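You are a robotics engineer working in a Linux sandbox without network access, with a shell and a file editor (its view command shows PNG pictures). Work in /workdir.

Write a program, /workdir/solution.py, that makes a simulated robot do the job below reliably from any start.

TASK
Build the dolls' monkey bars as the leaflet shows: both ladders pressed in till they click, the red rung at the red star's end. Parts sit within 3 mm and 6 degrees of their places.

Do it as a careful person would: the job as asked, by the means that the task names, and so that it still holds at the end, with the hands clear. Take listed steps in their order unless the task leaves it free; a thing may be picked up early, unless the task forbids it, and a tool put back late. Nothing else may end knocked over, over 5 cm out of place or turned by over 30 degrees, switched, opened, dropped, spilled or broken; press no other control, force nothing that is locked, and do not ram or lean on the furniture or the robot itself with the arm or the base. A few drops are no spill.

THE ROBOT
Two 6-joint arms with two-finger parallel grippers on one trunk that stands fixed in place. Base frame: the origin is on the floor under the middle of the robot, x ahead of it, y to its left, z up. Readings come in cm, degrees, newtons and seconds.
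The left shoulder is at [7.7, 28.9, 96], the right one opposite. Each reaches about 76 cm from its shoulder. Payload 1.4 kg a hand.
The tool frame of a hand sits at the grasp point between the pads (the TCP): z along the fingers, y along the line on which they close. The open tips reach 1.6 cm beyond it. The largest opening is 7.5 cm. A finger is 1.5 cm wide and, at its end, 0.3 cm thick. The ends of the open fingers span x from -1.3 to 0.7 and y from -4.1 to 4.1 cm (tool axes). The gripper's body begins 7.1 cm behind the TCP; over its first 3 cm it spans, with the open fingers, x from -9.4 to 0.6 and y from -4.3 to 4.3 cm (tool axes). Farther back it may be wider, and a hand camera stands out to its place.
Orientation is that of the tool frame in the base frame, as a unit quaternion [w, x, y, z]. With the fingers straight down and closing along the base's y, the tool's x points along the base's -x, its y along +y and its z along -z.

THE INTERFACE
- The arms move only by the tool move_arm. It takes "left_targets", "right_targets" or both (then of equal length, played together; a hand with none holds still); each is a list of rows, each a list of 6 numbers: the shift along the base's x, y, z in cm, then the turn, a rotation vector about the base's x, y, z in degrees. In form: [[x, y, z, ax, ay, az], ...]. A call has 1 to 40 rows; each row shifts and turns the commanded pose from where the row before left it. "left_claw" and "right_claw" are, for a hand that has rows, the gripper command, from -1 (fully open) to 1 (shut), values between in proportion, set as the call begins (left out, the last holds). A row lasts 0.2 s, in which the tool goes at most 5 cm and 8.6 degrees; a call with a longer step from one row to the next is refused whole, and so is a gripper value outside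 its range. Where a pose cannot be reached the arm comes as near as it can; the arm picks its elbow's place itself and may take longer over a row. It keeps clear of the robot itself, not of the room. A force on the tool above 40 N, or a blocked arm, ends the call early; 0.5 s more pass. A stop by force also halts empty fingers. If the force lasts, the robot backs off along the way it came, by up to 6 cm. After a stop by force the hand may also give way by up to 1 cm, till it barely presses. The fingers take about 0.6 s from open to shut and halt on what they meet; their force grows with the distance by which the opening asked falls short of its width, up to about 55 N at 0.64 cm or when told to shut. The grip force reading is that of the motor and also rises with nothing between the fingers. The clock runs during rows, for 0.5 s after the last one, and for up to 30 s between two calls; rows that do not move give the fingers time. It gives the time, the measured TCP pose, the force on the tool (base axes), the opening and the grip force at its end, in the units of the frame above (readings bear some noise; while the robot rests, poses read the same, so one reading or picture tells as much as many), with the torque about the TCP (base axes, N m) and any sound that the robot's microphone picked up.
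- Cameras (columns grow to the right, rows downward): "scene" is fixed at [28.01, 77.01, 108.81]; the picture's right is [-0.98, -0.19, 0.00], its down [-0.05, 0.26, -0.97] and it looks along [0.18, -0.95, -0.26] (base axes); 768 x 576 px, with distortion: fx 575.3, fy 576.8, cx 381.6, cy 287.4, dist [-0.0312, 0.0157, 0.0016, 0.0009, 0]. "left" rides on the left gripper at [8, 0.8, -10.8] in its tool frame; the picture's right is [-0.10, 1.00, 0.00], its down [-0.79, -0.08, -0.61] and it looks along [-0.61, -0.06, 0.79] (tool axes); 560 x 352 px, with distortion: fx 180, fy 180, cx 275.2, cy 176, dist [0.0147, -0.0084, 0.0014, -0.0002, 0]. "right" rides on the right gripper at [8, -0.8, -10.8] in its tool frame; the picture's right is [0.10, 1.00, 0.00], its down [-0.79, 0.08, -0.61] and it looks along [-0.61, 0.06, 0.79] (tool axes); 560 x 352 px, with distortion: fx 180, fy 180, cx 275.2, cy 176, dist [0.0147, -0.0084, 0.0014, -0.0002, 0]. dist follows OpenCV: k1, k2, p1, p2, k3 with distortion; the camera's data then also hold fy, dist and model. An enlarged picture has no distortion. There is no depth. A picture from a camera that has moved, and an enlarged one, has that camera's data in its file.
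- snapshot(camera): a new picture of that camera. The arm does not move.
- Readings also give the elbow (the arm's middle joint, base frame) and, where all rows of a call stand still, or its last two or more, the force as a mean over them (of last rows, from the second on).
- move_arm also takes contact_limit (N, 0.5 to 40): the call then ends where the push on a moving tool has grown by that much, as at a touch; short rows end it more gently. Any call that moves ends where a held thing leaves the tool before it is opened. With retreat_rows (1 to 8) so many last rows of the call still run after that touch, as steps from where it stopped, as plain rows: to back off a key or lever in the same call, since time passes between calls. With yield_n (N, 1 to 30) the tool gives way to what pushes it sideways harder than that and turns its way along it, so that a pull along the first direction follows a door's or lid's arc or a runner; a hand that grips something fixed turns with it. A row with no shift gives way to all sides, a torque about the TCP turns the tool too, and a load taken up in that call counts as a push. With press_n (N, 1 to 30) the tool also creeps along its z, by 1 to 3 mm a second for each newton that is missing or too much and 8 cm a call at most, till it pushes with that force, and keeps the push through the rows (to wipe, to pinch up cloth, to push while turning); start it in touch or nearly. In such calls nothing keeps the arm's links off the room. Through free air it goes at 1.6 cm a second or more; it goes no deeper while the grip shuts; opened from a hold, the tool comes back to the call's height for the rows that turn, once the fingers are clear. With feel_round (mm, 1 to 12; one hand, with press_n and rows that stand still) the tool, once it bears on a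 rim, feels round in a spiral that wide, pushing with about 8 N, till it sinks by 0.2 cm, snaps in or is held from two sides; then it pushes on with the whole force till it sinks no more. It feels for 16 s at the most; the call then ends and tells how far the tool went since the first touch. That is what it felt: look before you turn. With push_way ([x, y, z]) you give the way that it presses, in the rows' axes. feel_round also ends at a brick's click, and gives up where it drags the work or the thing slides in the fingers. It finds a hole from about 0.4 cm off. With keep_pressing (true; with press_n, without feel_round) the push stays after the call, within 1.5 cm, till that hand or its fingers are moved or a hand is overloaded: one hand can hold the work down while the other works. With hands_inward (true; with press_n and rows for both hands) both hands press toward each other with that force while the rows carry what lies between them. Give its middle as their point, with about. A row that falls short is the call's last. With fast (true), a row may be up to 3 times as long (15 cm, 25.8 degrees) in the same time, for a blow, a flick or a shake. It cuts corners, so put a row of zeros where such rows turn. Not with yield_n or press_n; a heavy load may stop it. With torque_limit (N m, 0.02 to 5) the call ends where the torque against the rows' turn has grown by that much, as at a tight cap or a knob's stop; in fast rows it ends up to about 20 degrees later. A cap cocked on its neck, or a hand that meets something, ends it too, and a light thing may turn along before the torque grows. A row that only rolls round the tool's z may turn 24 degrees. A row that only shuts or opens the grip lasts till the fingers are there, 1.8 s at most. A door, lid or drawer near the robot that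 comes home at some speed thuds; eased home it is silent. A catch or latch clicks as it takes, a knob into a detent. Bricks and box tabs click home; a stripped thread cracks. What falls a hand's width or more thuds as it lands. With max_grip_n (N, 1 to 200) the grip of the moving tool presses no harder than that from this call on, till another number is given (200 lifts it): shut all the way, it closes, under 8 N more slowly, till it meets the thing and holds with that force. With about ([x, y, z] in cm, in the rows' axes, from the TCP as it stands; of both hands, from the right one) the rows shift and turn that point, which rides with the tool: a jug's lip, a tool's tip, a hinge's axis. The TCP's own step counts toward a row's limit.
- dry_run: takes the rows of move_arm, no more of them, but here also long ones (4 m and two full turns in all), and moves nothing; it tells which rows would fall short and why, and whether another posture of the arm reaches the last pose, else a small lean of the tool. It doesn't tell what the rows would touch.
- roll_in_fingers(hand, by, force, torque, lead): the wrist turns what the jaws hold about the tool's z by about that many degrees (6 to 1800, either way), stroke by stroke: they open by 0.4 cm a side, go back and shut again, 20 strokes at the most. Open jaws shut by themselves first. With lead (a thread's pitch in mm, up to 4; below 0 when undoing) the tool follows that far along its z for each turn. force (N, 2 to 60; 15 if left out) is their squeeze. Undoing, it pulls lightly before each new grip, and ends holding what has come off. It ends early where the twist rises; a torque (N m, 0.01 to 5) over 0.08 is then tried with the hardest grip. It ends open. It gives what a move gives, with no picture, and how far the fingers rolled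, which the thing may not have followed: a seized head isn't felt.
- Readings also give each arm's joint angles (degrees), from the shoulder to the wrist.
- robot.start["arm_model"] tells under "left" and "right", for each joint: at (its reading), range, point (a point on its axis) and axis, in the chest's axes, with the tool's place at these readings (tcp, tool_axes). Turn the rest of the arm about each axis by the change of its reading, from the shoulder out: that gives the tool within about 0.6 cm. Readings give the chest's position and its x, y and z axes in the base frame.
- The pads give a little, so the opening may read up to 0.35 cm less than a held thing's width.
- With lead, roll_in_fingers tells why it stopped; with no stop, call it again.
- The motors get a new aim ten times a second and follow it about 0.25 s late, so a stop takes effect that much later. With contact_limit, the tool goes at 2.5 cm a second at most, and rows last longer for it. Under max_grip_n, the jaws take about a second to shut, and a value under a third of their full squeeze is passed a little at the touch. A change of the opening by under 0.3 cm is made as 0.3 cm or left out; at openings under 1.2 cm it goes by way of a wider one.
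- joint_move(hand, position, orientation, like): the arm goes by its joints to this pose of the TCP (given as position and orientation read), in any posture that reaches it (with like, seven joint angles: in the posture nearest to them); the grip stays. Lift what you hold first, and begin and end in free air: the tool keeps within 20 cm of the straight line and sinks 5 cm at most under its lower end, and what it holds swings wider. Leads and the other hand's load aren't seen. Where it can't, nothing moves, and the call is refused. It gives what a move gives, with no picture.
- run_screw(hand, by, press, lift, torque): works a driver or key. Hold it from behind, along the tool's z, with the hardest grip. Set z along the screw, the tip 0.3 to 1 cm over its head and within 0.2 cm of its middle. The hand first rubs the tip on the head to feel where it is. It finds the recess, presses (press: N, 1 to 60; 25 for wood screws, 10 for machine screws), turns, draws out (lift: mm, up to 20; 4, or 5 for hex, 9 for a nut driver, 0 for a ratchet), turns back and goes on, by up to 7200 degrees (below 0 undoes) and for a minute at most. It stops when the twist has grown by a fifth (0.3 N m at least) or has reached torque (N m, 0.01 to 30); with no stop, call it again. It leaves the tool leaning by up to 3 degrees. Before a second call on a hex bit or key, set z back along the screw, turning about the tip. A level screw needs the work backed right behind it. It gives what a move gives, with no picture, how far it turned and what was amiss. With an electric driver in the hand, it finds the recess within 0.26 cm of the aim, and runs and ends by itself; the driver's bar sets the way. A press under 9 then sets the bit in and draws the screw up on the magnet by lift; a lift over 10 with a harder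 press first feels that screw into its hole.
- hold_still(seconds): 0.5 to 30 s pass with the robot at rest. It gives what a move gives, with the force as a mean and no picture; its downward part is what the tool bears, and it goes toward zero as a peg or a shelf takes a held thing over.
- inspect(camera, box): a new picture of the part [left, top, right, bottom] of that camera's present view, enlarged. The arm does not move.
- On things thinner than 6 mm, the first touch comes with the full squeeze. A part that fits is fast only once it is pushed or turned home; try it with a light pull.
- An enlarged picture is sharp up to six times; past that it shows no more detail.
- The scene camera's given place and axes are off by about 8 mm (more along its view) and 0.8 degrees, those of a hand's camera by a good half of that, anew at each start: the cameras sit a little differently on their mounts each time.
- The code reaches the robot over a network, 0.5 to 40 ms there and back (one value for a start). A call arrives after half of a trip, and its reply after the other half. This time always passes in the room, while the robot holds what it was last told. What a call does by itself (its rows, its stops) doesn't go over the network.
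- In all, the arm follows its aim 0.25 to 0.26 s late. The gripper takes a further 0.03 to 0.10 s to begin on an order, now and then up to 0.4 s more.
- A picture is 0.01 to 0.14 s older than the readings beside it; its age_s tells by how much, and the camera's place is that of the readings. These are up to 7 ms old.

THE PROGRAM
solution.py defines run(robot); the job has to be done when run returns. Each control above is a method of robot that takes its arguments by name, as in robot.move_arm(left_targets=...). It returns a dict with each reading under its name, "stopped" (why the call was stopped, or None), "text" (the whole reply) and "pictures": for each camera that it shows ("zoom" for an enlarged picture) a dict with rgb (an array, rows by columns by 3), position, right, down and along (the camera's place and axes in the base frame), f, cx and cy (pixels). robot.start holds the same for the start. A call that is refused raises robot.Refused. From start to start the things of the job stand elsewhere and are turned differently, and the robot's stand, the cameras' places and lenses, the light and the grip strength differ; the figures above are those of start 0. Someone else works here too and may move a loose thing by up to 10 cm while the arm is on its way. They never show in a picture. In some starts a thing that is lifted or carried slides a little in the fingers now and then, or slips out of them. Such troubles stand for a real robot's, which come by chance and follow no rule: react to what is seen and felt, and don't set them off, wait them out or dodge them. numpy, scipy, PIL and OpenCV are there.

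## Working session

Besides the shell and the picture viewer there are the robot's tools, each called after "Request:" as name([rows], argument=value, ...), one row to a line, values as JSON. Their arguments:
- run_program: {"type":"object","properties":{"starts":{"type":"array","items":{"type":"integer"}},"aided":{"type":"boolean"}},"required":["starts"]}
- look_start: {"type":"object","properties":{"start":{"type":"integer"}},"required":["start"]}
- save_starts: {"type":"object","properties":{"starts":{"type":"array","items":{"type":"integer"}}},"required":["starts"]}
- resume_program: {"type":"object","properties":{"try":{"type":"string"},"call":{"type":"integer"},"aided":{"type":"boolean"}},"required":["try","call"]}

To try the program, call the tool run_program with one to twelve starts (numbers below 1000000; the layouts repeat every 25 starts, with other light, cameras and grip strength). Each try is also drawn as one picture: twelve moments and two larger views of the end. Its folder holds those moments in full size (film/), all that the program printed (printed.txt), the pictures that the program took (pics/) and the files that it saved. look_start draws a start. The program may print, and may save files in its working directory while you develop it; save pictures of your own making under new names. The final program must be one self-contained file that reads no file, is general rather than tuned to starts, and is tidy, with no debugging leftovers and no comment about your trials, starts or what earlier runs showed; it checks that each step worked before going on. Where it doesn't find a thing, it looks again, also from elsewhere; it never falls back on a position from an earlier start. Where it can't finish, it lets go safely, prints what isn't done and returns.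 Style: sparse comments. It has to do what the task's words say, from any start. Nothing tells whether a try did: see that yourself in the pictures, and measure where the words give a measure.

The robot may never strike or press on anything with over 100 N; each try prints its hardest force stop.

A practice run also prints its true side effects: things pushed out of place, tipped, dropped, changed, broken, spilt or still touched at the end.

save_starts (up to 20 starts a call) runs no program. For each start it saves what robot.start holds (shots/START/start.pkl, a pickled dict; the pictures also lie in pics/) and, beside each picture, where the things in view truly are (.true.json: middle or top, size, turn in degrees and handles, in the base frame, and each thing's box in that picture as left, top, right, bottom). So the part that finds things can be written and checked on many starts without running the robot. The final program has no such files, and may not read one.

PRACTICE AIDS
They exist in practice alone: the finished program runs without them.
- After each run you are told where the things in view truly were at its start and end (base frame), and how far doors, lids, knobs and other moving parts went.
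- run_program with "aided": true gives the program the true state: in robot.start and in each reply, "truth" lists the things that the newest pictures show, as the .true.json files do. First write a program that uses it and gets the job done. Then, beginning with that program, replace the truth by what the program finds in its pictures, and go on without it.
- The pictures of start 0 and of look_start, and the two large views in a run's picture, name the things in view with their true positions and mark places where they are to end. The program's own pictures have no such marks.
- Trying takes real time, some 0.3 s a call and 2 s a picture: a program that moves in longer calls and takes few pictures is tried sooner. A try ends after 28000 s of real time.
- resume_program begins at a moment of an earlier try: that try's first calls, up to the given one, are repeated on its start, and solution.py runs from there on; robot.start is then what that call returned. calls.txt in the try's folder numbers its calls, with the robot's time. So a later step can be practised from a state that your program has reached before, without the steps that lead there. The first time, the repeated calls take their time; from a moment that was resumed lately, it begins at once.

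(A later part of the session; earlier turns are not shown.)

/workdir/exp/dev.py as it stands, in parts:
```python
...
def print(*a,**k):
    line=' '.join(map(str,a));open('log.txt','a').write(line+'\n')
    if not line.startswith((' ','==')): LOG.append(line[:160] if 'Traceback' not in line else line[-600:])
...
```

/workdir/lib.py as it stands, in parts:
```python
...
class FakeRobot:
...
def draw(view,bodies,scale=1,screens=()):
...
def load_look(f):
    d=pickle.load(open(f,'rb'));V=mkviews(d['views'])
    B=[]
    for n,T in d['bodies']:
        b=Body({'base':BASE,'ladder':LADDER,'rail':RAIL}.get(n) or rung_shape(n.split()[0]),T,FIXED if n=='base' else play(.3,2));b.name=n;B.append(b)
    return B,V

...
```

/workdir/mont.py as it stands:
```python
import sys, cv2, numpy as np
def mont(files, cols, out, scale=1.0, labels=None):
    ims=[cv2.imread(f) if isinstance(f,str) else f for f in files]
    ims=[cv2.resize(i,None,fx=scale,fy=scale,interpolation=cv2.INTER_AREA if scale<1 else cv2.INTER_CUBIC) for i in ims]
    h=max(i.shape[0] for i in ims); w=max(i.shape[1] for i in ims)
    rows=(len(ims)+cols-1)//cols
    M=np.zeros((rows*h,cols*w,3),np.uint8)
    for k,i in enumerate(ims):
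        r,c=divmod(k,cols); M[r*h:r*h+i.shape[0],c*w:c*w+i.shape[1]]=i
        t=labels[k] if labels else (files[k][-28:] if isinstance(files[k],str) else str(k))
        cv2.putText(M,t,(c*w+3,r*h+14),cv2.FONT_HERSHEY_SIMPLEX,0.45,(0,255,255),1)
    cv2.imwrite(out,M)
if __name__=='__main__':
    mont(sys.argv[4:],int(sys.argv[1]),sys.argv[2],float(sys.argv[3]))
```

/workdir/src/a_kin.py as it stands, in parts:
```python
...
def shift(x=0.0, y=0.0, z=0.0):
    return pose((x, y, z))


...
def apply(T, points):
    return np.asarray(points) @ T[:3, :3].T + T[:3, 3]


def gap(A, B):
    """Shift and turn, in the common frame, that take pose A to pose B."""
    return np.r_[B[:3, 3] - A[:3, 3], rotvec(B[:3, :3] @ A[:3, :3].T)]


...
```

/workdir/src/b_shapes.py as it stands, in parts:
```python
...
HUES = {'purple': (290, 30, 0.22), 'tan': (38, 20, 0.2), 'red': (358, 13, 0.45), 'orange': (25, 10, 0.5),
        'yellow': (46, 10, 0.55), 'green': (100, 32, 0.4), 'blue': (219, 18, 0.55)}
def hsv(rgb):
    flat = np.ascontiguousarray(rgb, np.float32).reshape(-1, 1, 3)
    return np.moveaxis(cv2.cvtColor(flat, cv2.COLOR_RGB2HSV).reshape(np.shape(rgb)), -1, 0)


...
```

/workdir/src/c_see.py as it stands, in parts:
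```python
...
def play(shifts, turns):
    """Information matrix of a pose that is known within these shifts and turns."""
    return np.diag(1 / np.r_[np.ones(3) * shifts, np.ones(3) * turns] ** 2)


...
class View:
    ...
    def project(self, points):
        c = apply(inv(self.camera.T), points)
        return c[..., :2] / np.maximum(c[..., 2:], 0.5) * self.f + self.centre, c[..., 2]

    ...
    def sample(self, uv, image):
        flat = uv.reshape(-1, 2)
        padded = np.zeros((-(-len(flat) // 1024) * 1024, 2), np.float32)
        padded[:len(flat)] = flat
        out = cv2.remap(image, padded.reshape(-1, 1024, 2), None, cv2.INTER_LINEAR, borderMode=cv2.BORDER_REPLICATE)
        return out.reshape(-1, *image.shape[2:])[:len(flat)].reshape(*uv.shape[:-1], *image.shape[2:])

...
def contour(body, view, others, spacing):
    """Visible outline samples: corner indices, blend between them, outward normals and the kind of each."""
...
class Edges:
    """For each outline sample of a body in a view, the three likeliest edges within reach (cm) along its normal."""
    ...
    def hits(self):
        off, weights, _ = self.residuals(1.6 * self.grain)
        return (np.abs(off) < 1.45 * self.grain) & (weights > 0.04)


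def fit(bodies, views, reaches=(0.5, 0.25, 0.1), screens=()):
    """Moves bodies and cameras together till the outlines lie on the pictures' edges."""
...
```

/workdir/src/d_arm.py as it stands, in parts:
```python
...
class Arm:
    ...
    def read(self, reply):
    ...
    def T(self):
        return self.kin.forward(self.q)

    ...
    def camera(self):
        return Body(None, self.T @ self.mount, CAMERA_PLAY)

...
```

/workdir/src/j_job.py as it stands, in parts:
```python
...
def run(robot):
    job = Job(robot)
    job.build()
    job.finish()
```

View /workdir/v/a.png

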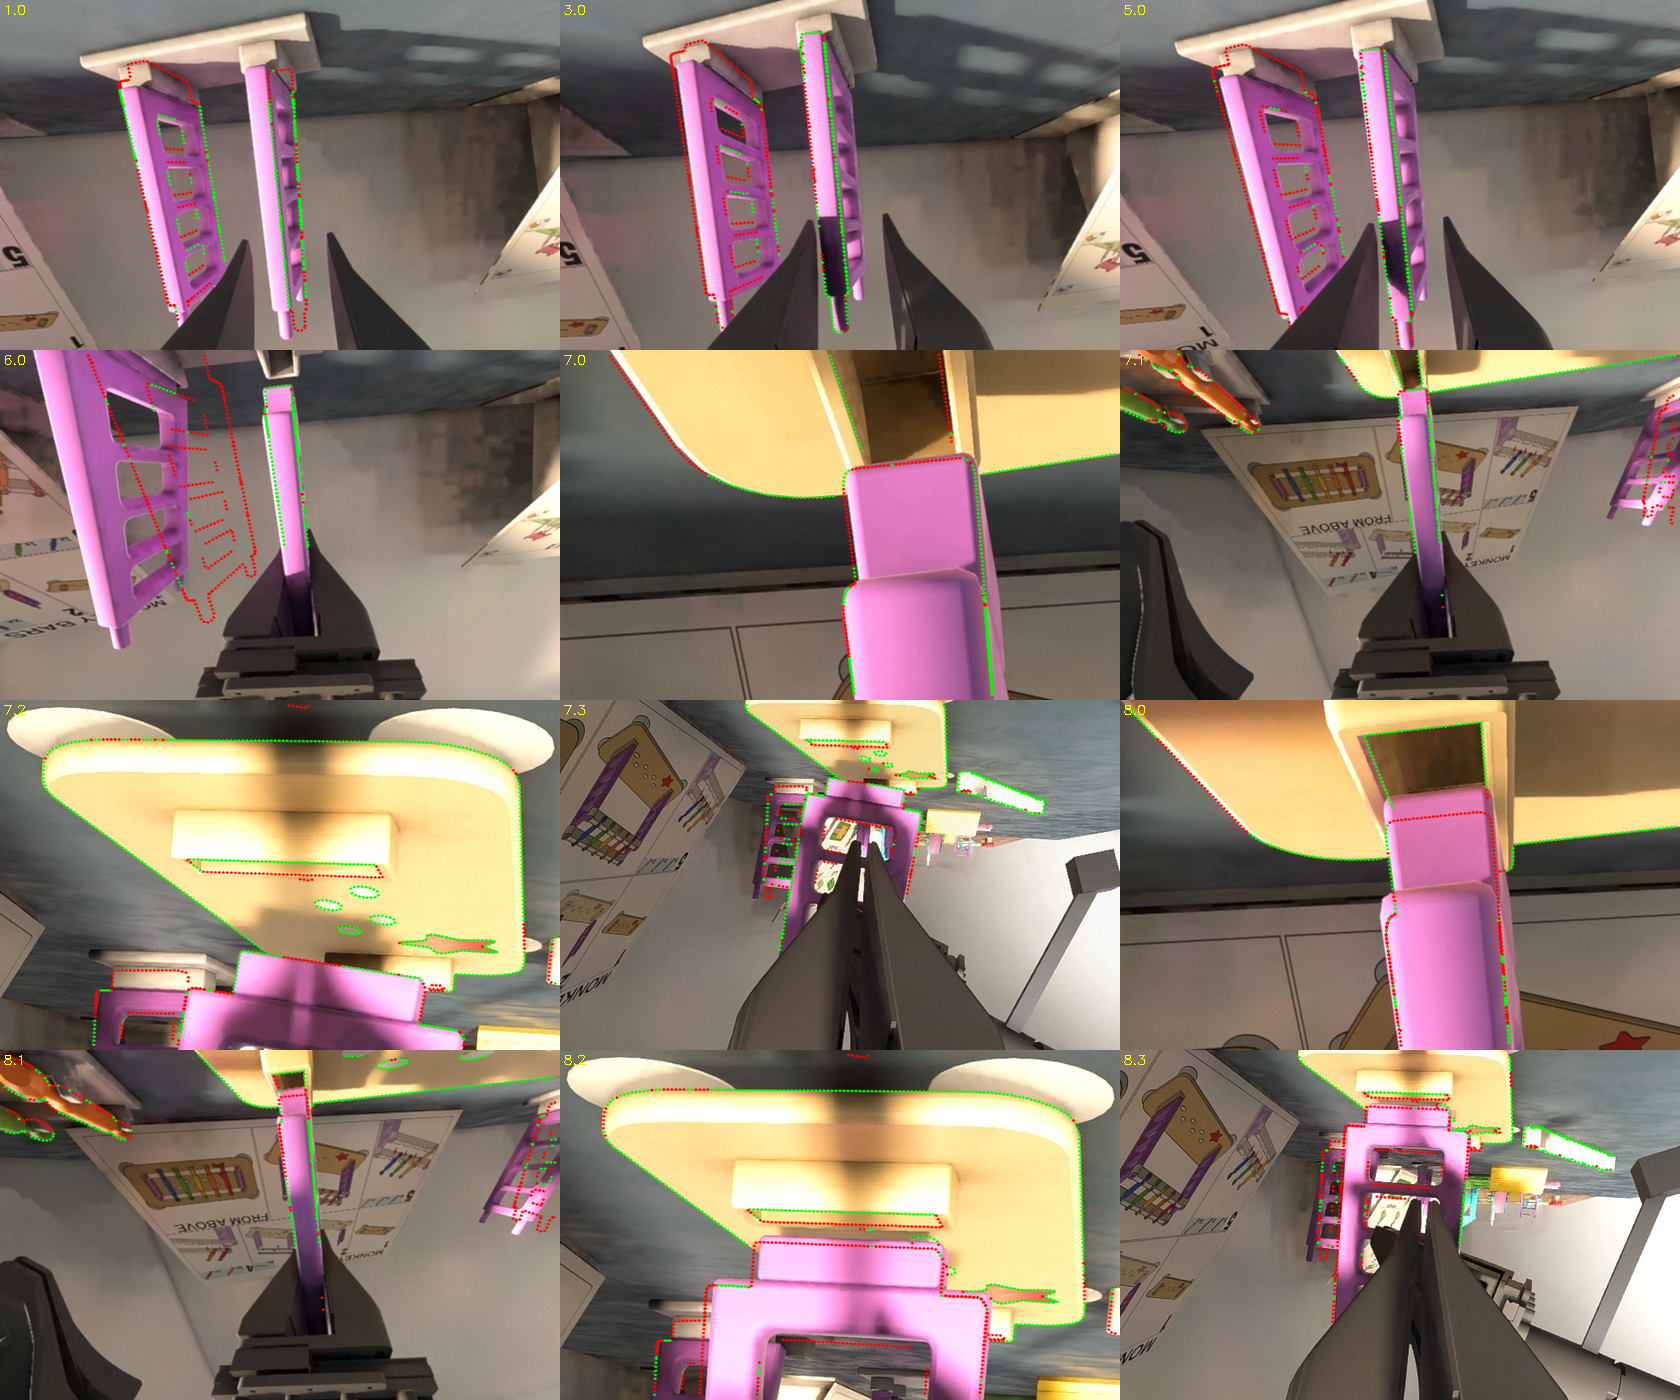

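```bash
cd /workdir && cat > t.py <<'E'
exec(open('lib.py').read())
for n in range(0,40,4):
    p=FakeRobot(n).start['pictures']['scene'];print(n,np.array(p['position']),np.array(p['along']),round(p['f']),p['rgb'].shape)
B,V=load_look('runs/018_start4/look008.pkl')
print([(b.name,b.T[:3,3]) for b in B[:3]])
lad=min(B[1:3],key=lambda b:b.T[1,3]);base=B[0]
T0=lad.T
others=[b for b in B if b not in(lad,base)]
for dz in(0,-.3,-.6,.3):
  for dx in (0,.4,-.4):
    for v in V:v.camera.T=v.camera.anchor
    lad.T=lad.anchor=shift(dx,0,dz)@T0;lad.freedom=play(.6,4)
    t=time.time();fit([lad,base],V,(.8,.4,.2,.1),others)
    print(dz,dx,gap(T0,lad.T),round(lad.share,2),lad.count,round(base.share,2),round(time.time()-t,2))
E
python3 t.py
```

```text
0 [ 28.01  77.01 108.81] [ 0.18 -0.95 -0.26] 575 (576, 768, 3)
4 [ 22.78  76.45 111.9 ] [ 0.34 -0.88 -0.32] 660 (576, 768, 3)
8 [ 26.16 -28.23 178.33] [ 0.17  0.17 -0.97] 566 (576, 768, 3)
12 [ 14.36  72.32 124.57] [ 0.38 -0.8  -0.46] 676 (576, 768, 3)
16 [-49.52 132.55 120.62] [ 0.57 -0.8  -0.18] 742 (576, 768, 3)
20 [  4.84 -49.69 166.15] [ 0.37  0.48 -0.79] 742 (576, 768, 3)
24 [ 17.24 107.55 118.85] [ 0.29 -0.92 -0.27] 742 (576, 768, 3)
28 [  0.96 100.18 134.9 ] [ 0.41 -0.82 -0.41] 742 (576, 768, 3)
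32 [ 22.98  70.17 124.46] [ 0.27 -0.86 -0.43] 694 (576, 768, 3)
36 [ 11.54  70.73 123.41] [ 0.43 -0.79 -0.44] 696 (576, 768, 3)
[('base', array([57.47, -0.58, 75.2 ])), ('ladder', array([73.41, 21.71, 74.6 ])), ('ladder', array([ 57.21, -10.72,  77.1 ]))]
0 0 [-0.13  0.09 -0.16 -1.09  0.85  1.54] 0.55 436 0.8 0.36
0 0.4 [-0.13  0.08 -0.16 -1.11  0.86  1.43] 0.54 424 0.8 0.21
0 -0.4 [-0.13  0.08 -0.16 -1.11  0.85  1.49] 0.53 418 0.8 0.2
-0.3 0 [-0.13  0.08 -0.16 -1.16  0.88  1.56] 0.53 421 0.8 0.2
-0.3 0.4 [-0.13  0.08 -0.16 -1.13  0.85  1.51] 0.54 422 0.8 0.19
-0.3 -0.4 [-0.13  0.08 -0.16 -1.1   0.86  1.41] 0.54 428 0.8 0.2
-0.6 0 [-0.13  0.08 -0.16 -1.12  0.87  1.52] 0.55 436 0.8 0.2
-0.6 0.4 [-0.13  0.09 -0.16 -1.08  0.85  1.55] 0.55 437 0.8 0.21
-0.6 -0.4 [-0.13  0.08 -0.16 -1.12  0.86  1.51] 0.55 439 0.8 0.2
0.3 0 [-0.13  0.08 -0.16 -1.21  0.89  1.61] 0.53 418 0.8 0.2
0.3 0.4 [-0.13  0.08 -0.16 -1.12  0.85  1.52] 0.54 424 0.8 0.19
0.3 -0.4 [-0.13  0.08 -0.16 -1.17  0.87  1.56] 0.54 428 0.8 0.2
```

```bash
cd /workdir && cat >> t.py <<'E'
for c in {v.camera for v in V}: print(gap(c.anchor,c.T),c.share)
mont([draw(v,[lad,base],2) for v in V],2,'v/a.png',.8)
E
python3 t.py | tail -2
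```

```text
[-0.08  0.    0.04  0.03  0.08  0.  ] 0.6428571428571429
[ 0.02 -0.01  0.01 -0.01  0.03  0.02] 0.7006109979633401
```

View /workdir/v/a.png

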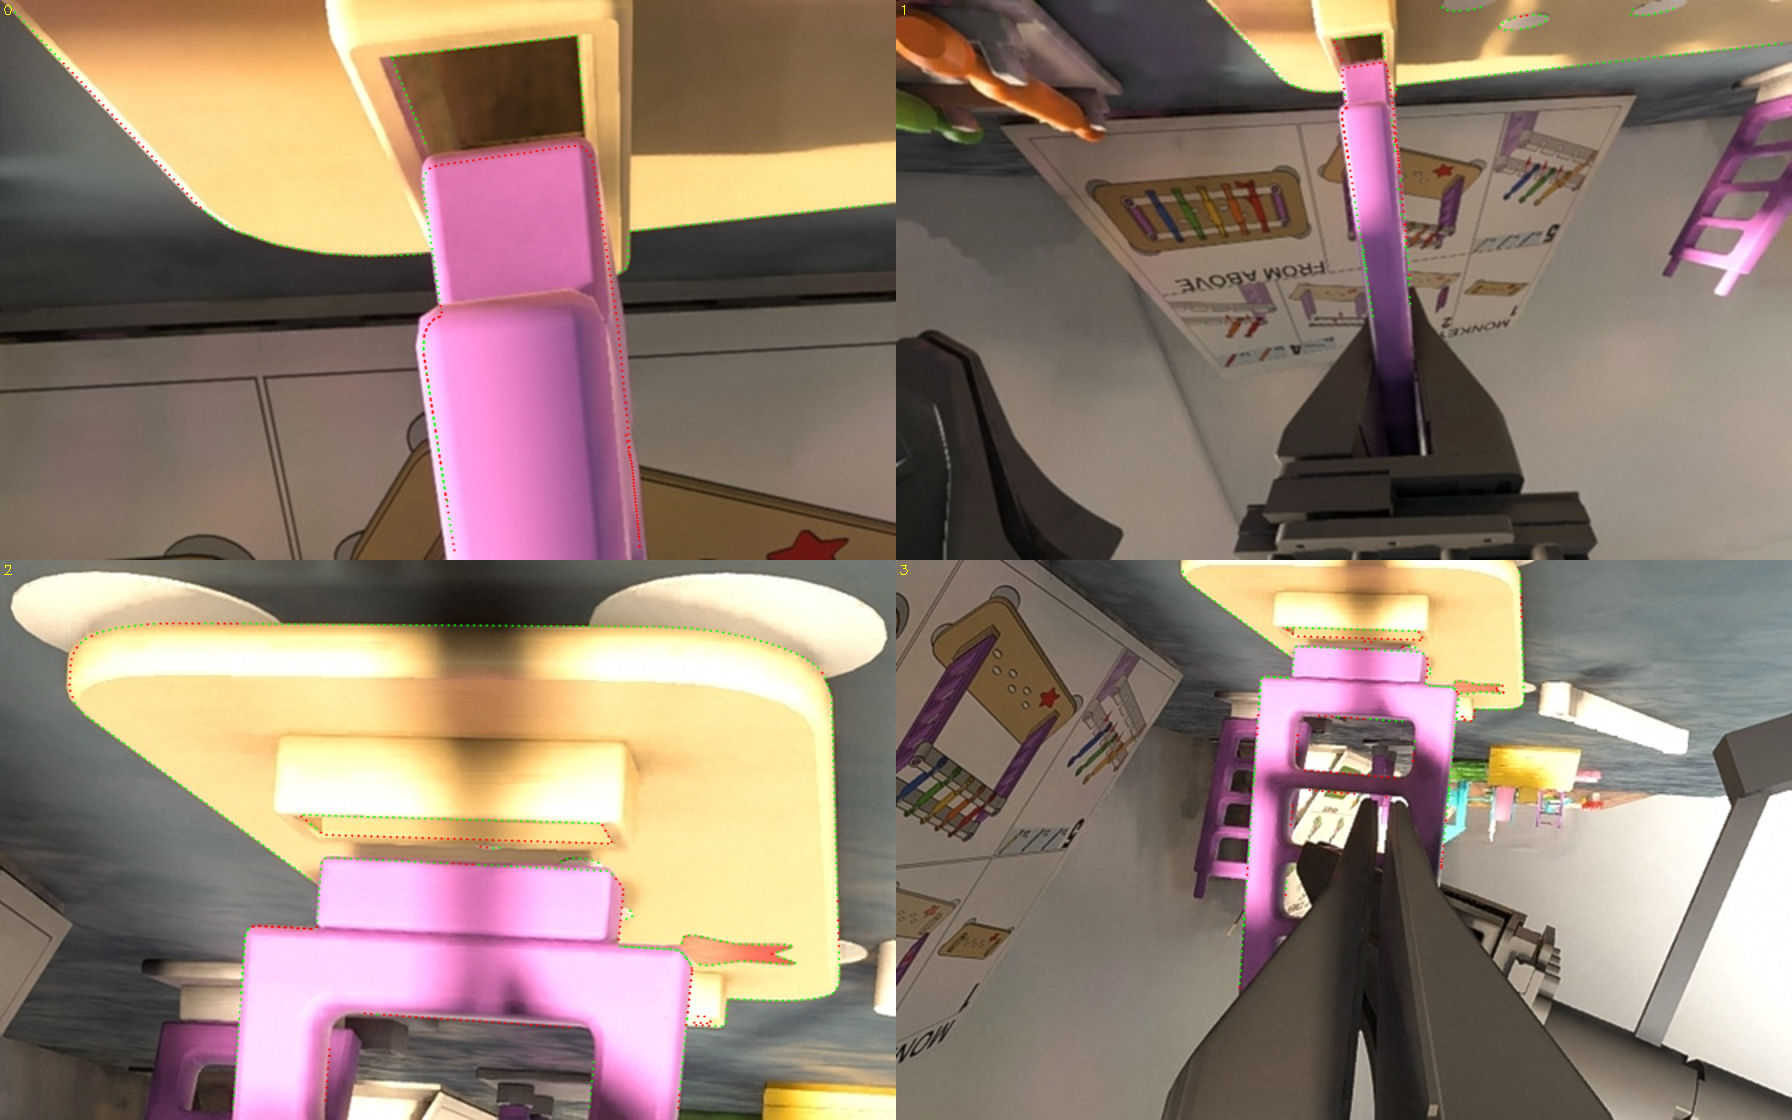

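```bash
cd /workdir && cat > hues.py <<'E'
exec(open('lib.py').read())
import collections
def stats(run):
    D=collections.defaultdict(list)
    for f in sorted(glob.glob(f'runs/{run}/look*.pkl'))[::2]:
        B,V=load_look(f)
        for v in V:
            for b in B:
                if b.name=='rail':continue
                s=contour(b,v,[o for o in B if o is not b],5.);s=s[s[:,5]==0]
                if len(s)<30: continue
                e=Edges(b,v,s,.1)
                if e.hits().mean()<.5 or e.scale<12: continue
                at=v.project(apply(b.T,e.local))[0]
                D[b.name].append(np.array(hsv(v.sample(at-3*s[:,3:5],v.rgb))).T)
    for k,x in D.items():
        x=np.vstack(x);c=HUES[{'base':'tan','ladder':'purple'}.get(k,k.split()[0])][0]
        h=(x[:,0]-c+180)%360-180+c
        print(run[-7:],f'{k:12s}',len(x),'h',np.percentile(h,[2,5,10,50,90,95,98]).round(),'s',np.percentile(x[:,1],[2,5,10,50]),'v',np.percentile(x[:,2],[2,10,50,90]))
for r in sys.argv[1:]: stats(r)
E
python3 hues.py 018_start1 018_start2 018_start4 018_start6 | sort -k2,2 -s
```

```text
_start1 base         1931 h [18. 29. 31. 35. 38. 38. 39.] s [0.2  0.23 0.27 0.32] v [0.27 0.36 0.62 0.8 ]
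_start2 base         1889 h [21. 33. 35. 37. 40. 41. 43.] s [0.24 0.27 0.29 0.35] v [0.35 0.46 0.79 0.96]
_start4 base         419 h [33. 34. 35. 44. 57. 58. 59.] s [0.07 0.09 0.23 0.38] v [0.3  0.7  0.99 1.  ]
_start6 base         2255 h [ 6. 23. 28. 36. 40. 41. 43.] s [0.01 0.04 0.1  0.36] v [0.16 0.27 0.51 0.83]
_start1 blue rung    1014 h [220. 221. 221. 224. 228. 230. 234.] s [0.16 0.28 0.42 0.6 ] v [0.27 0.32 0.6  0.83]
_start2 blue rung    1007 h [213. 217. 219. 222. 226. 228. 233.] s [0.06 0.17 0.32 0.58] v [0.26 0.37 0.61 0.93]
_start6 blue rung    936 h [218. 219. 220. 222. 226. 230. 236.] s [0.07 0.18 0.36 0.59] v [0.26 0.31 0.47 0.84]
_start1 green rung   1311 h [ 84.  87.  89.  97. 103. 108. 112.] s [0.11 0.2  0.32 0.53] v [0.25 0.3  0.51 0.71]
_start2 green rung   1578 h [ 79.  86.  88.  94.  98. 100. 107.] s [0.07 0.17 0.35 0.55] v [0.28 0.37 0.59 0.89]
_start6 green rung   1620 h [ 84.  86.  89.  96.  99. 100. 104.] s [0.08 0.16 0.24 0.54] v [0.23 0.33 0.47 0.75]
_start1 ladder       13446 h [277. 279. 280. 286. 299. 304. 311.] s [0.28 0.32 0.35 0.43] v [0.33 0.4  0.6  0.82]
_start2 ladder       15945 h [282. 284. 285. 292. 302. 307. 313.] s [0.2  0.27 0.31 0.4 ] v [0.43 0.48 0.71 0.96]
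_start4 ladder       1114 h [294. 299. 300. 310. 324. 328. 358.] s [0.14 0.16 0.18 0.4 ] v [0.16 0.34 0.64 1.  ]
_start6 ladder       12324 h [280. 281. 284. 289. 305. 309. 316.] s [0.11 0.25 0.32 0.41] v [0.25 0.33 0.56 0.83]
_start1 orange rung  1722 h [12. 15. 16. 23. 26. 26. 28.] s [0.17 0.36 0.49 0.72] v [0.35 0.43 0.62 0.91]
_start2 orange rung  2125 h [14. 16. 18. 24. 32. 36. 44.] s [0.05 0.17 0.44 0.72] v [0.41 0.55 0.77 0.99]
_start6 orange rung  2207 h [17. 19. 20. 23. 27. 28. 34.] s [0.07 0.38 0.57 0.74] v [0.4  0.52 0.68 0.92]
_start1 red rung     2140 h [348. 353. 356. 361. 363. 365. 366.] s [0.13 0.27 0.44 0.66] v [0.27 0.36 0.53 0.82]
_start2 red rung     2178 h [353. 357. 359. 362. 365. 366. 367.] s [0.08 0.3  0.44 0.68] v [0.35 0.47 0.67 0.97]
_start6 red rung     1912 h [352. 357. 360. 362. 363. 364. 365.] s [0.05 0.36 0.49 0.68] v [0.34 0.43 0.6  0.83]
_start1 yellow rung  1464 h [31. 33. 36. 42. 45. 46. 48.] s [0.16 0.32 0.46 0.69] v [0.33 0.43 0.65 0.87]
_start2 yellow rung  2218 h [31. 34. 37. 43. 52. 60. 61.] s [0.06 0.21 0.37 0.69] v [0.29 0.51 0.76 0.99]
_start6 yellow rung  1951 h [34. 36. 37. 43. 47. 49. 57.] s [0.08 0.27 0.51 0.71] v [0.38 0.49 0.64 0.92]
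```

```bash
cd /workdir && grep -v "   try" runs/018_start2/log.txt | cut -c1-170 | head -120
```

```text
== t100 c98 rail left cost 2.2 [-1.7   0.69  1.53] lean 45 w 2.6 spin 0 from [66.51  8.15 74.87] ('stopover', array([38.  ,  0.  , 75.05]), 75)
  1 sight rail s0.98/404 d [ 0.3   0.36  0.14 -0.37  0.58 -0.11] cams 0.98/404
  2 sight rail s0.96/415 d [-0.06 -0.18  0.06  0.06  1.26 -0.18] cams 0.96/415
   closed 2.48 [ 0.1  -0.06 -0.   -0.1  -0.15 -0.  ]
  3 lifted rail s0.86/352 d [-0.01 -0.08 -0.02  0.11 -0.82 -0.08] cams 0.86/352
  4 set down rail s0.96/394 d [] cams 0.96/394
== t135 c124 ladder left cost 1.0 [ 0.8  -0.   10.47] lean 55 w 1.2 spin 0 from [49.6  21.58 82.58] 
  5 sight ladder s0.95/229 d [ 0.34 -0.02  0.04  0.18 -0.44  0.03] cams 0.95/229
  6 sight ladder s0.93/218 d [ 0.09  0.01  0.01 -0.07 -0.68 -0.02] cams 0.93/218
   closed 1.11 [ 0.06 -0.02  0.15  0.1  -0.31 -0.25]
  7 lifted ladder s0.91/150 d [ 0.11  0.03 -0.2   0.01 -0.44  0.06] cams 0.91/150
  8 aim ladder s0.86/594 d [ 0.01  0.01  0.05 -0.22  1.25  0.34] off [ 0.01 -0.07  3.49  0.01 -0.03  3.62] cams 0.91/565 0.87/918
  9 aim ladder s0.87/758 d [ 0.   -0.02  0.01  0.24 -0.05  0.02] off [-0.11  0.08  1.51 -0.11  0.09  1.52] cams 0.90/625 0.88/928
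   settle 2.7308609351639928
   down 0.5 [-0.08  0.06  0.65 -0.12 -0.12  0.21] [-1.   1.   1.6]
   down 0.0 [ 0.    0.04 -0.01  0.01 -0.13  0.01] [-1.   1.6  1.1]
   push 3 [-0.02  0.03 -0.14  0.26  0.02 -0.28] [-2.4  2.   5. ] False
   push 6 [-0.04  0.01 -0.32  0.34 -0.01 -0.16] [ 0.5 -1.8  9.4] False
   push 9 [-0.11 -0.01 -0.46  0.35 -0.07 -0.28] [-1.  -0.5 12.4] False
   push 12 [-0.1  -0.02 -0.6   0.63  0.23 -0.28] [-2.3  1.  15. ] False
   push 15 [-0.43 -0.26 -0.76  0.64  0.11 -0.69] [-1.9  1.1 18. ] False
   !! 165 ['heard: snap']
   push 18 [-0.34 -0.08 -1.06  0.9   0.61 -0.43] [-7.4  4.9 20.9] True
  10 aim ladder s0.88/745 d [ 0.03 -0.01 -0.12 -0.1   0.79 -0.3 ] off [ 0.01  0.02  0.02  0.01 -0.02  0.02] cams 0.91/659 0.90/996
  11 check ladder s0.88/406 d [ 0.01  0.    0.02  0.01 -0.02  0.03  0.02 -0.    0.02] cams 0.92/370 0.89/363
== t189 c175 ladder left cost 0.8 [ 0.8  -0.   10.47] lean 55 w 1.2 spin 0 from [50.16 28.4  82.56] 
  12 sight ladder s0.83/243 d [ 0.26  0.02  0.09 -0.02 -1.03 -0.97] cams 0.83/243
  13 sight ladder s0.88/210 d [ 0.08 -0.    0.02  0.12  0.36 -0.09] cams 0.88/210
   closed 1.11 [ 0.05  0.04 -0.06  0.24  0.36  0.31]
  14 lifted ladder s0.92/154 d [ 0.1   0.03 -0.31  0.01 -1.24 -0.44] cams 0.92/154
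  15 aim ladder s0.90/566 d [ 0.02  0.03  0.04 -0.33  1.42  0.32] off [-0.02 -0.01  3.38 -0.02 -0.01  3.51] cams 0.95/837 0.89/758
  16 aim ladder s0.90/710 d [ 0.01  0.    0.03 -0.13  0.15 -0.06] off [-0.38  0.13  1.85 -0.38  0.11  1.9 ] cams 0.96/935 0.89/884
   settle 0.7358003501268403
  17 aim ladder s0.95/783 d [ 0.    0.01 -0.01 -0.05  0.07 -0.04] off [-0.05 -0.09  1.23 -0.05 -0.08  1.23] cams 0.96/1013 0.96/861
   settle 1.50599430798671
   down 0.5 [ 0.04 -0.14  0.92 -0.11 -0.57  0.06] [-4.5  2.2  2.8]
   down 0.0 [ 0.06 -0.1   0.87 -0.08 -0.58  0.02] [-5.7  0.9  6.6]
   push 3 [ 0.02 -0.09  0.75  0.07 -0.63 -0.25] [-4.   0.7  9.7] False
   !! 217 ['heard: snap']
   push 6 [-0.09 -0.05 -0.24  0.29  0.16 -0.18] [-2.2  1.2  8.7] True
  18 aim ladder s0.93/719 d [ 0.   -0.04 -0.04  0.28  0.29  0.04] off [ 0.01 -0.01  0.03  0.01  0.01  0.03] cams 0.98/901 0.94/877
  19 check ladder s0.90/415 d [ 0.   -0.    0.02  0.    0.01  0.03  0.02 -0.01  0.02] cams 0.96/520 0.92/311
== t237 c227 rail right cost 0.2 [-1.7   0.74  1.48] lean 48 w 2.6 spin 0 from [47.39  5.84 74.85] 
  20 sight rail s0.97/413 d [-0.   -0.01  0.02  0.4   0.52 -0.09] cams 0.97/413
  21 sight rail s0.92/397 d [ 0.01 -0.05  0.01  0.1   0.43 -0.03] cams 0.92/397
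   closed 2.48 [ 0.12  0.05  0.01  0.14 -0.14 -0.04]
  22 lifted rail s0.92/367 d [-0.01  0.06 -0.01 -0.08 -0.99  0.08] cams 0.92/367
  23 aim rail s0.91/1223 d [-0.01 -0.01  0.   -0.13  0.29  0.08] off [ 0.01 -0.17  3.9   0.05 -0.17  3.78] cams 0.95/1402 0.92/1845
  24 aim rail s0.92/1355 d [ 0.    0.01 -0.    0.04 -0.58 -0.  ] off [-0.03 -0.    2.84 -0.08 -0.    2.81] cams 0.93/1509 0.94/1924
   settle 0.7278800479576952
  25 aim rail s0.93/1375 d [-0.   -0.    0.    0.01  0.3   0.02] off [-0.02  0.07  2.35 -0.02  0.07  2.37] cams 0.94/1497 0.94/1928
   settle 0.9814502770401106
   down 1.33 [-0.03  0.05  1.08 -0.14  0.21 -0.11] [5.  4.3 0.8]
   down 0.67 [ 0.05 -0.08  0.82 -0.31 -0.2   0.12] [4.2 4.2 0. ]
   down 0.0 [ 0.09 -0.08  0.24  0.05 -0.21 -0.09] [0.2 0.6 1.6]
   push 3 [ 0.   -0.11 -0.16 -0.13  0.12 -0.04] [-0.6 -0.1  6.3] False
  26 aim rail s0.96/1238 d [-0.    0.01 -0.01  0.06  1.21  0.09] off [-0.03 -0.06  0.03  0.03 -0.06  0.04] cams 0.92/1281 0.94/1715
  27 check rail s0.97/615 d [-0.02 -0.06 -0.    0.05 -0.06  0.01  0.03 -0.06  0.  ] cams 0.97/586 0.95/741
== t287 c284 rail right cost 0.2 [-1.7   0.64  1.57] lean 40 w 2.6 spin 0 from [38.26 -0.09 74.96] 
  28 sight rail s0.95/403 d [-0.16 -0.02 -0.07 -0.12 -0.15 -0.24] cams 0.95/403
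  29 sight rail s0.93/394 d [-0.05  0.   -0.04  0.37  1.02  0.17] cams 0.93/394
   closed 2.48 [ 0.12  0.    0.01 -0.02 -0.12 -0.06]
  30 lifted rail s0.92/363 d [-0.06  0.02  0.    0.2   0.37  0.12] cams 0.92/363
  31 aim rail s0.89/1282 d [-0.05 -0.02  0.07  0.15 -0.48  0.18] off [ 0.1  -0.1   4.16  0.26 -0.1   4.16] cams 0.93/1891 0.94/2097
  32 aim rail s0.87/1543 d [ 0.02  0.02 -0.01  0.09 -0.48 -0.01] off [-0.13 -0.2   2.69 -0.19 -0.2   2.48] cams 0.92/1664 0.93/1961
   settle 0.970237570707368
  33 aim rail s0.79/1479 d [ 0.01  0.02 -0.02 -0.02  0.24  0.04] off [0.06 0.06 2.23 0.07 0.06 2.25] cams 0.92/1616 0.88/1858
   settle 0.9029928620433858
   down 1.33 [ 0.31  0.13  2.08  0.02 -1.07 -0.05] [3.5 2.6 1.3]
   down 0.67 [ 0.64  0.14  1.93  0.37 -2.4  -0.36] [-2.7  0.4  4.5]
   down 0.0 [ 0.7   0.17  1.82  0.64 -3.1  -0.57] [-0.7  2.8  9. ]
   push 3 [ 0.69  0.15  1.75  0.42 -2.92 -0.46] [-4.9 -3.3  6.6] False
   push 6 [ 0.62  0.22  1.66  0.42 -2.37 -0.37] [-1.2  0.5  9.8] False
  34 aim rail s0.81/1431 d [-0.03 -0.04  0.04  0.53  0.79 -0.09] off [0.76 0.08 2.06 1.11 0.08 2.04] cams 0.92/1854 0.92/1963
  35 aim rail s0.85/1504 d [ 0.01  0.01 -0.01  0.01 -0.55  0.01] off [0.11 0.1  2.37 0.15 0.1  2.44] cams 0.91/1637 0.92/1975
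   settle 0.9109755851034473
   down 1.33 [ 0.09  0.14  1.43  0.46 -0.48 -0.24] [ 0.4 -0.3  1. ]
   down 0.67 [ 0.15  0.05  0.92  0.13 -0.12 -0.07] [-0.4  0.   0.7]
   down 0.0 [ 0.16  0.06  0.28  0.13 -0.25  0.03] [ 0.  -0.2  1.1]
   push 3 [ 0.11 -0.04 -0.2  -0.26  0.03 -0.05] [-3.4 -1.6  2.9] False
  36 aim rail s0.94/1503 d [ 0.04  0.02 -0.06 -0.15  0.39 -0.08] off [ 0.   -0.01  0.08 -0.04 -0.01  0.07] cams 0.94/1555 0.95/1603
  37 check rail s0.93/735 d [ 0.01 -0.    0.02 -0.06 -0.    0.02 -0.03 -0.    0.02] cams 0.94/1025 0.94/860
== t343 c360 red rung right cost 1.9 [-0.78 -0.02  0.84] lean 51 w 1.2 spin 0 from [ 52.77 -30.24  75.6 ] 
  38 sight red rung s0.89/124 d [-0.05 -0.41  0.18 -0.3   0.4  -0.15] cams 0.89/124
  39 sight red rung s0.89/119 d [-0.01 -0.05  0.01  0.16 -0.1  -0.09] cams 0.89/119
   closed 1.11 [ 0.02  0.08 -0.04 -0.18 -0.32  0.75]
  40 lifted red rung s0.92/86 d [ 0.02  0.05 -0.01 -0.54  0.02 -0.12] cams 0.92/86
  41 aim red rung s0.89/194 d [-0.13 -0.03  0.2   0.56 -0.15  0.29] off [-0.07  0.16  3.24 -0.07  0.15  3.25] cams 0.92/608 0.95/735
  42 aim red rung s0.88/203 d [ 0.    0.01 -0.01 -0.11  0.03 -0.05] off [-0.01 -0.    2.02 -0.01 -0.03  1.99] cams 0.93/643 0.94/723
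   settle 0.980567369246713
  43 aim red rung s0.88/210 d [-0.    0.01  0.01 -0.17  0.05 -0.02] off [-0.01 -0.    1.43 -0.01  0.03  1.42] cams 0.91/624 0.94/707
   settle 0.8507383074310568
   down 0.5 [-0.    0.07  0.46 -0.02 -0.26 -0.12] [-1.5 -1.3  1. ]
   down 0.0 [-0.01  0.05  0.1   0.14  0.17  0.04] [ 0.3 -0.5  0.6]
  44 aim red rung s0.85/149 d [-0.01  0.02  0.   -0.47 -0.17  0.25] off [-0.06  0.06  0.23 -0.06  0.01  0.23] cams 0.98/537 0.92/605
  45 check red rung s0.89/201 d [-0.07  0.01  0.02 -0.06  0.03  0.03 -0.06  0.02  0.03] cams 0.95/781 0.94/799
== t386 c398 orange rung right cost 0.7 [-0.73  0.02  0.9 ] lean 47 w 1.2 spin 0 from [ 46.26 -18.92  75.72] 
  46 sight orange rung s0.92/135 d [-0.04 -0.31  0.09 -0.39 -0.18  0.26] cams 0.92/135
  47 sight orange rung s0.90/122 d [-0.05 -0.06 -0.04  0.11  0.03 -0.03] cams 0.90/122
   closed 1.08 [ 0.11 -0.06  0.01 -0.05 -0.28 -0.03]
  48 lifted orange rung s0.86/75 d [ 0.02 -0.14  0.07  0.05 -0.11  0.12] cams 0.86/75
  49 aim orange rung s0.84/166 d [-0.13  0.03  0.25 -0.27 -0.11  0.35] off [0.17 0.13 3.51 0.17 0.16 3.53] cams 0.92/834 0.93/666
  50 aim orange rung s0.84/184 d [-0.01  0.   -0.03 -0.09 -0.12  0.05] off [-0.01 -0.12  1.42 -0.01 -0.13  1.38] cams 0.91/667 0.91/655
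   settle 0.8894375620474262
   down 0.5 [-0.02  0.07  0.66  0.18 -0.07  0.23] [4.6 3.1 1.2]
   down 0.0 [ 0.08 -0.03  0.18 -0.06 -0.34 -0.02] [2.9 4.  1.9]
  51 aim orange rung s0.64/100 d [ 0.05  0.04  0.03 -0.3   0.64 -0.25] off [0.05 0.07 0.4  0.05 0.11 0.38] cams 0.91/552 0.91/624
  52 aim orange rung s0.84/177 d [-0.06 -0.05 -0.02  0.36 -0.82  0.66] off [0.16 0.05 1.82 0.16 0.01 1.94] cams 0.93/694 0.92/677
   settle 0.48337972890915115
  53 aim orange rung s0.86/190 d [ 0.01  0.01 -0.01  0.03  0.13 -0.21] off [-0.03 -0.04  1.33 -0.03 -0.02  1.3 ] cams 0.91/651 0.91/671
   settle 0.3080043773995007
   down 0.5 [ 0.01  0.05  0.18 -0.03  0.38  0.14] [0.9 0.6 1.5]
   down 0.0 [ 0.11  0.09  0.12  0.03 -0.63 -0.06] [4.3 3.4 0.1]
  54 aim orange rung s0.83/105 d [-0.04 -0.09  0.09  0.75 -0.27  1.26] off [ 0.13  0.04 -0.03  0.13 -0.12  0.06] cams 0.95/567 0.92/618
  55 check orange rung s0.77/131 d [0.05 0.04 0.02 0.05 0.03 0.04 0.05 0.03 0.03] cams 0.91/839 0.92/709
== t430 c442 yellow rung right cost 0.4 [-0.59  0.03  1.01] lean 36 w 1.2 spin 12 from [ 54.91 -34.15  75.69] 
  56 sight yellow rung s0.91/136 d [-0.01 -0.53  0.2  -0.4   0.26  0.08] cams 0.91/136
  57 sight yellow rung s0.88/127 d [ 0.01 -0.1   0.06  0.1  -0.18  0.1 ] cams 0.88/127
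   closed 1.08 [ 0.09 -0.    0.06 -0.29  0.63  0.09]
  58 lifted yellow rung s0.98/94 d [ 0.01 -0.07  0.03  0.26 -0.03  0.08] cams 0.98/94
```

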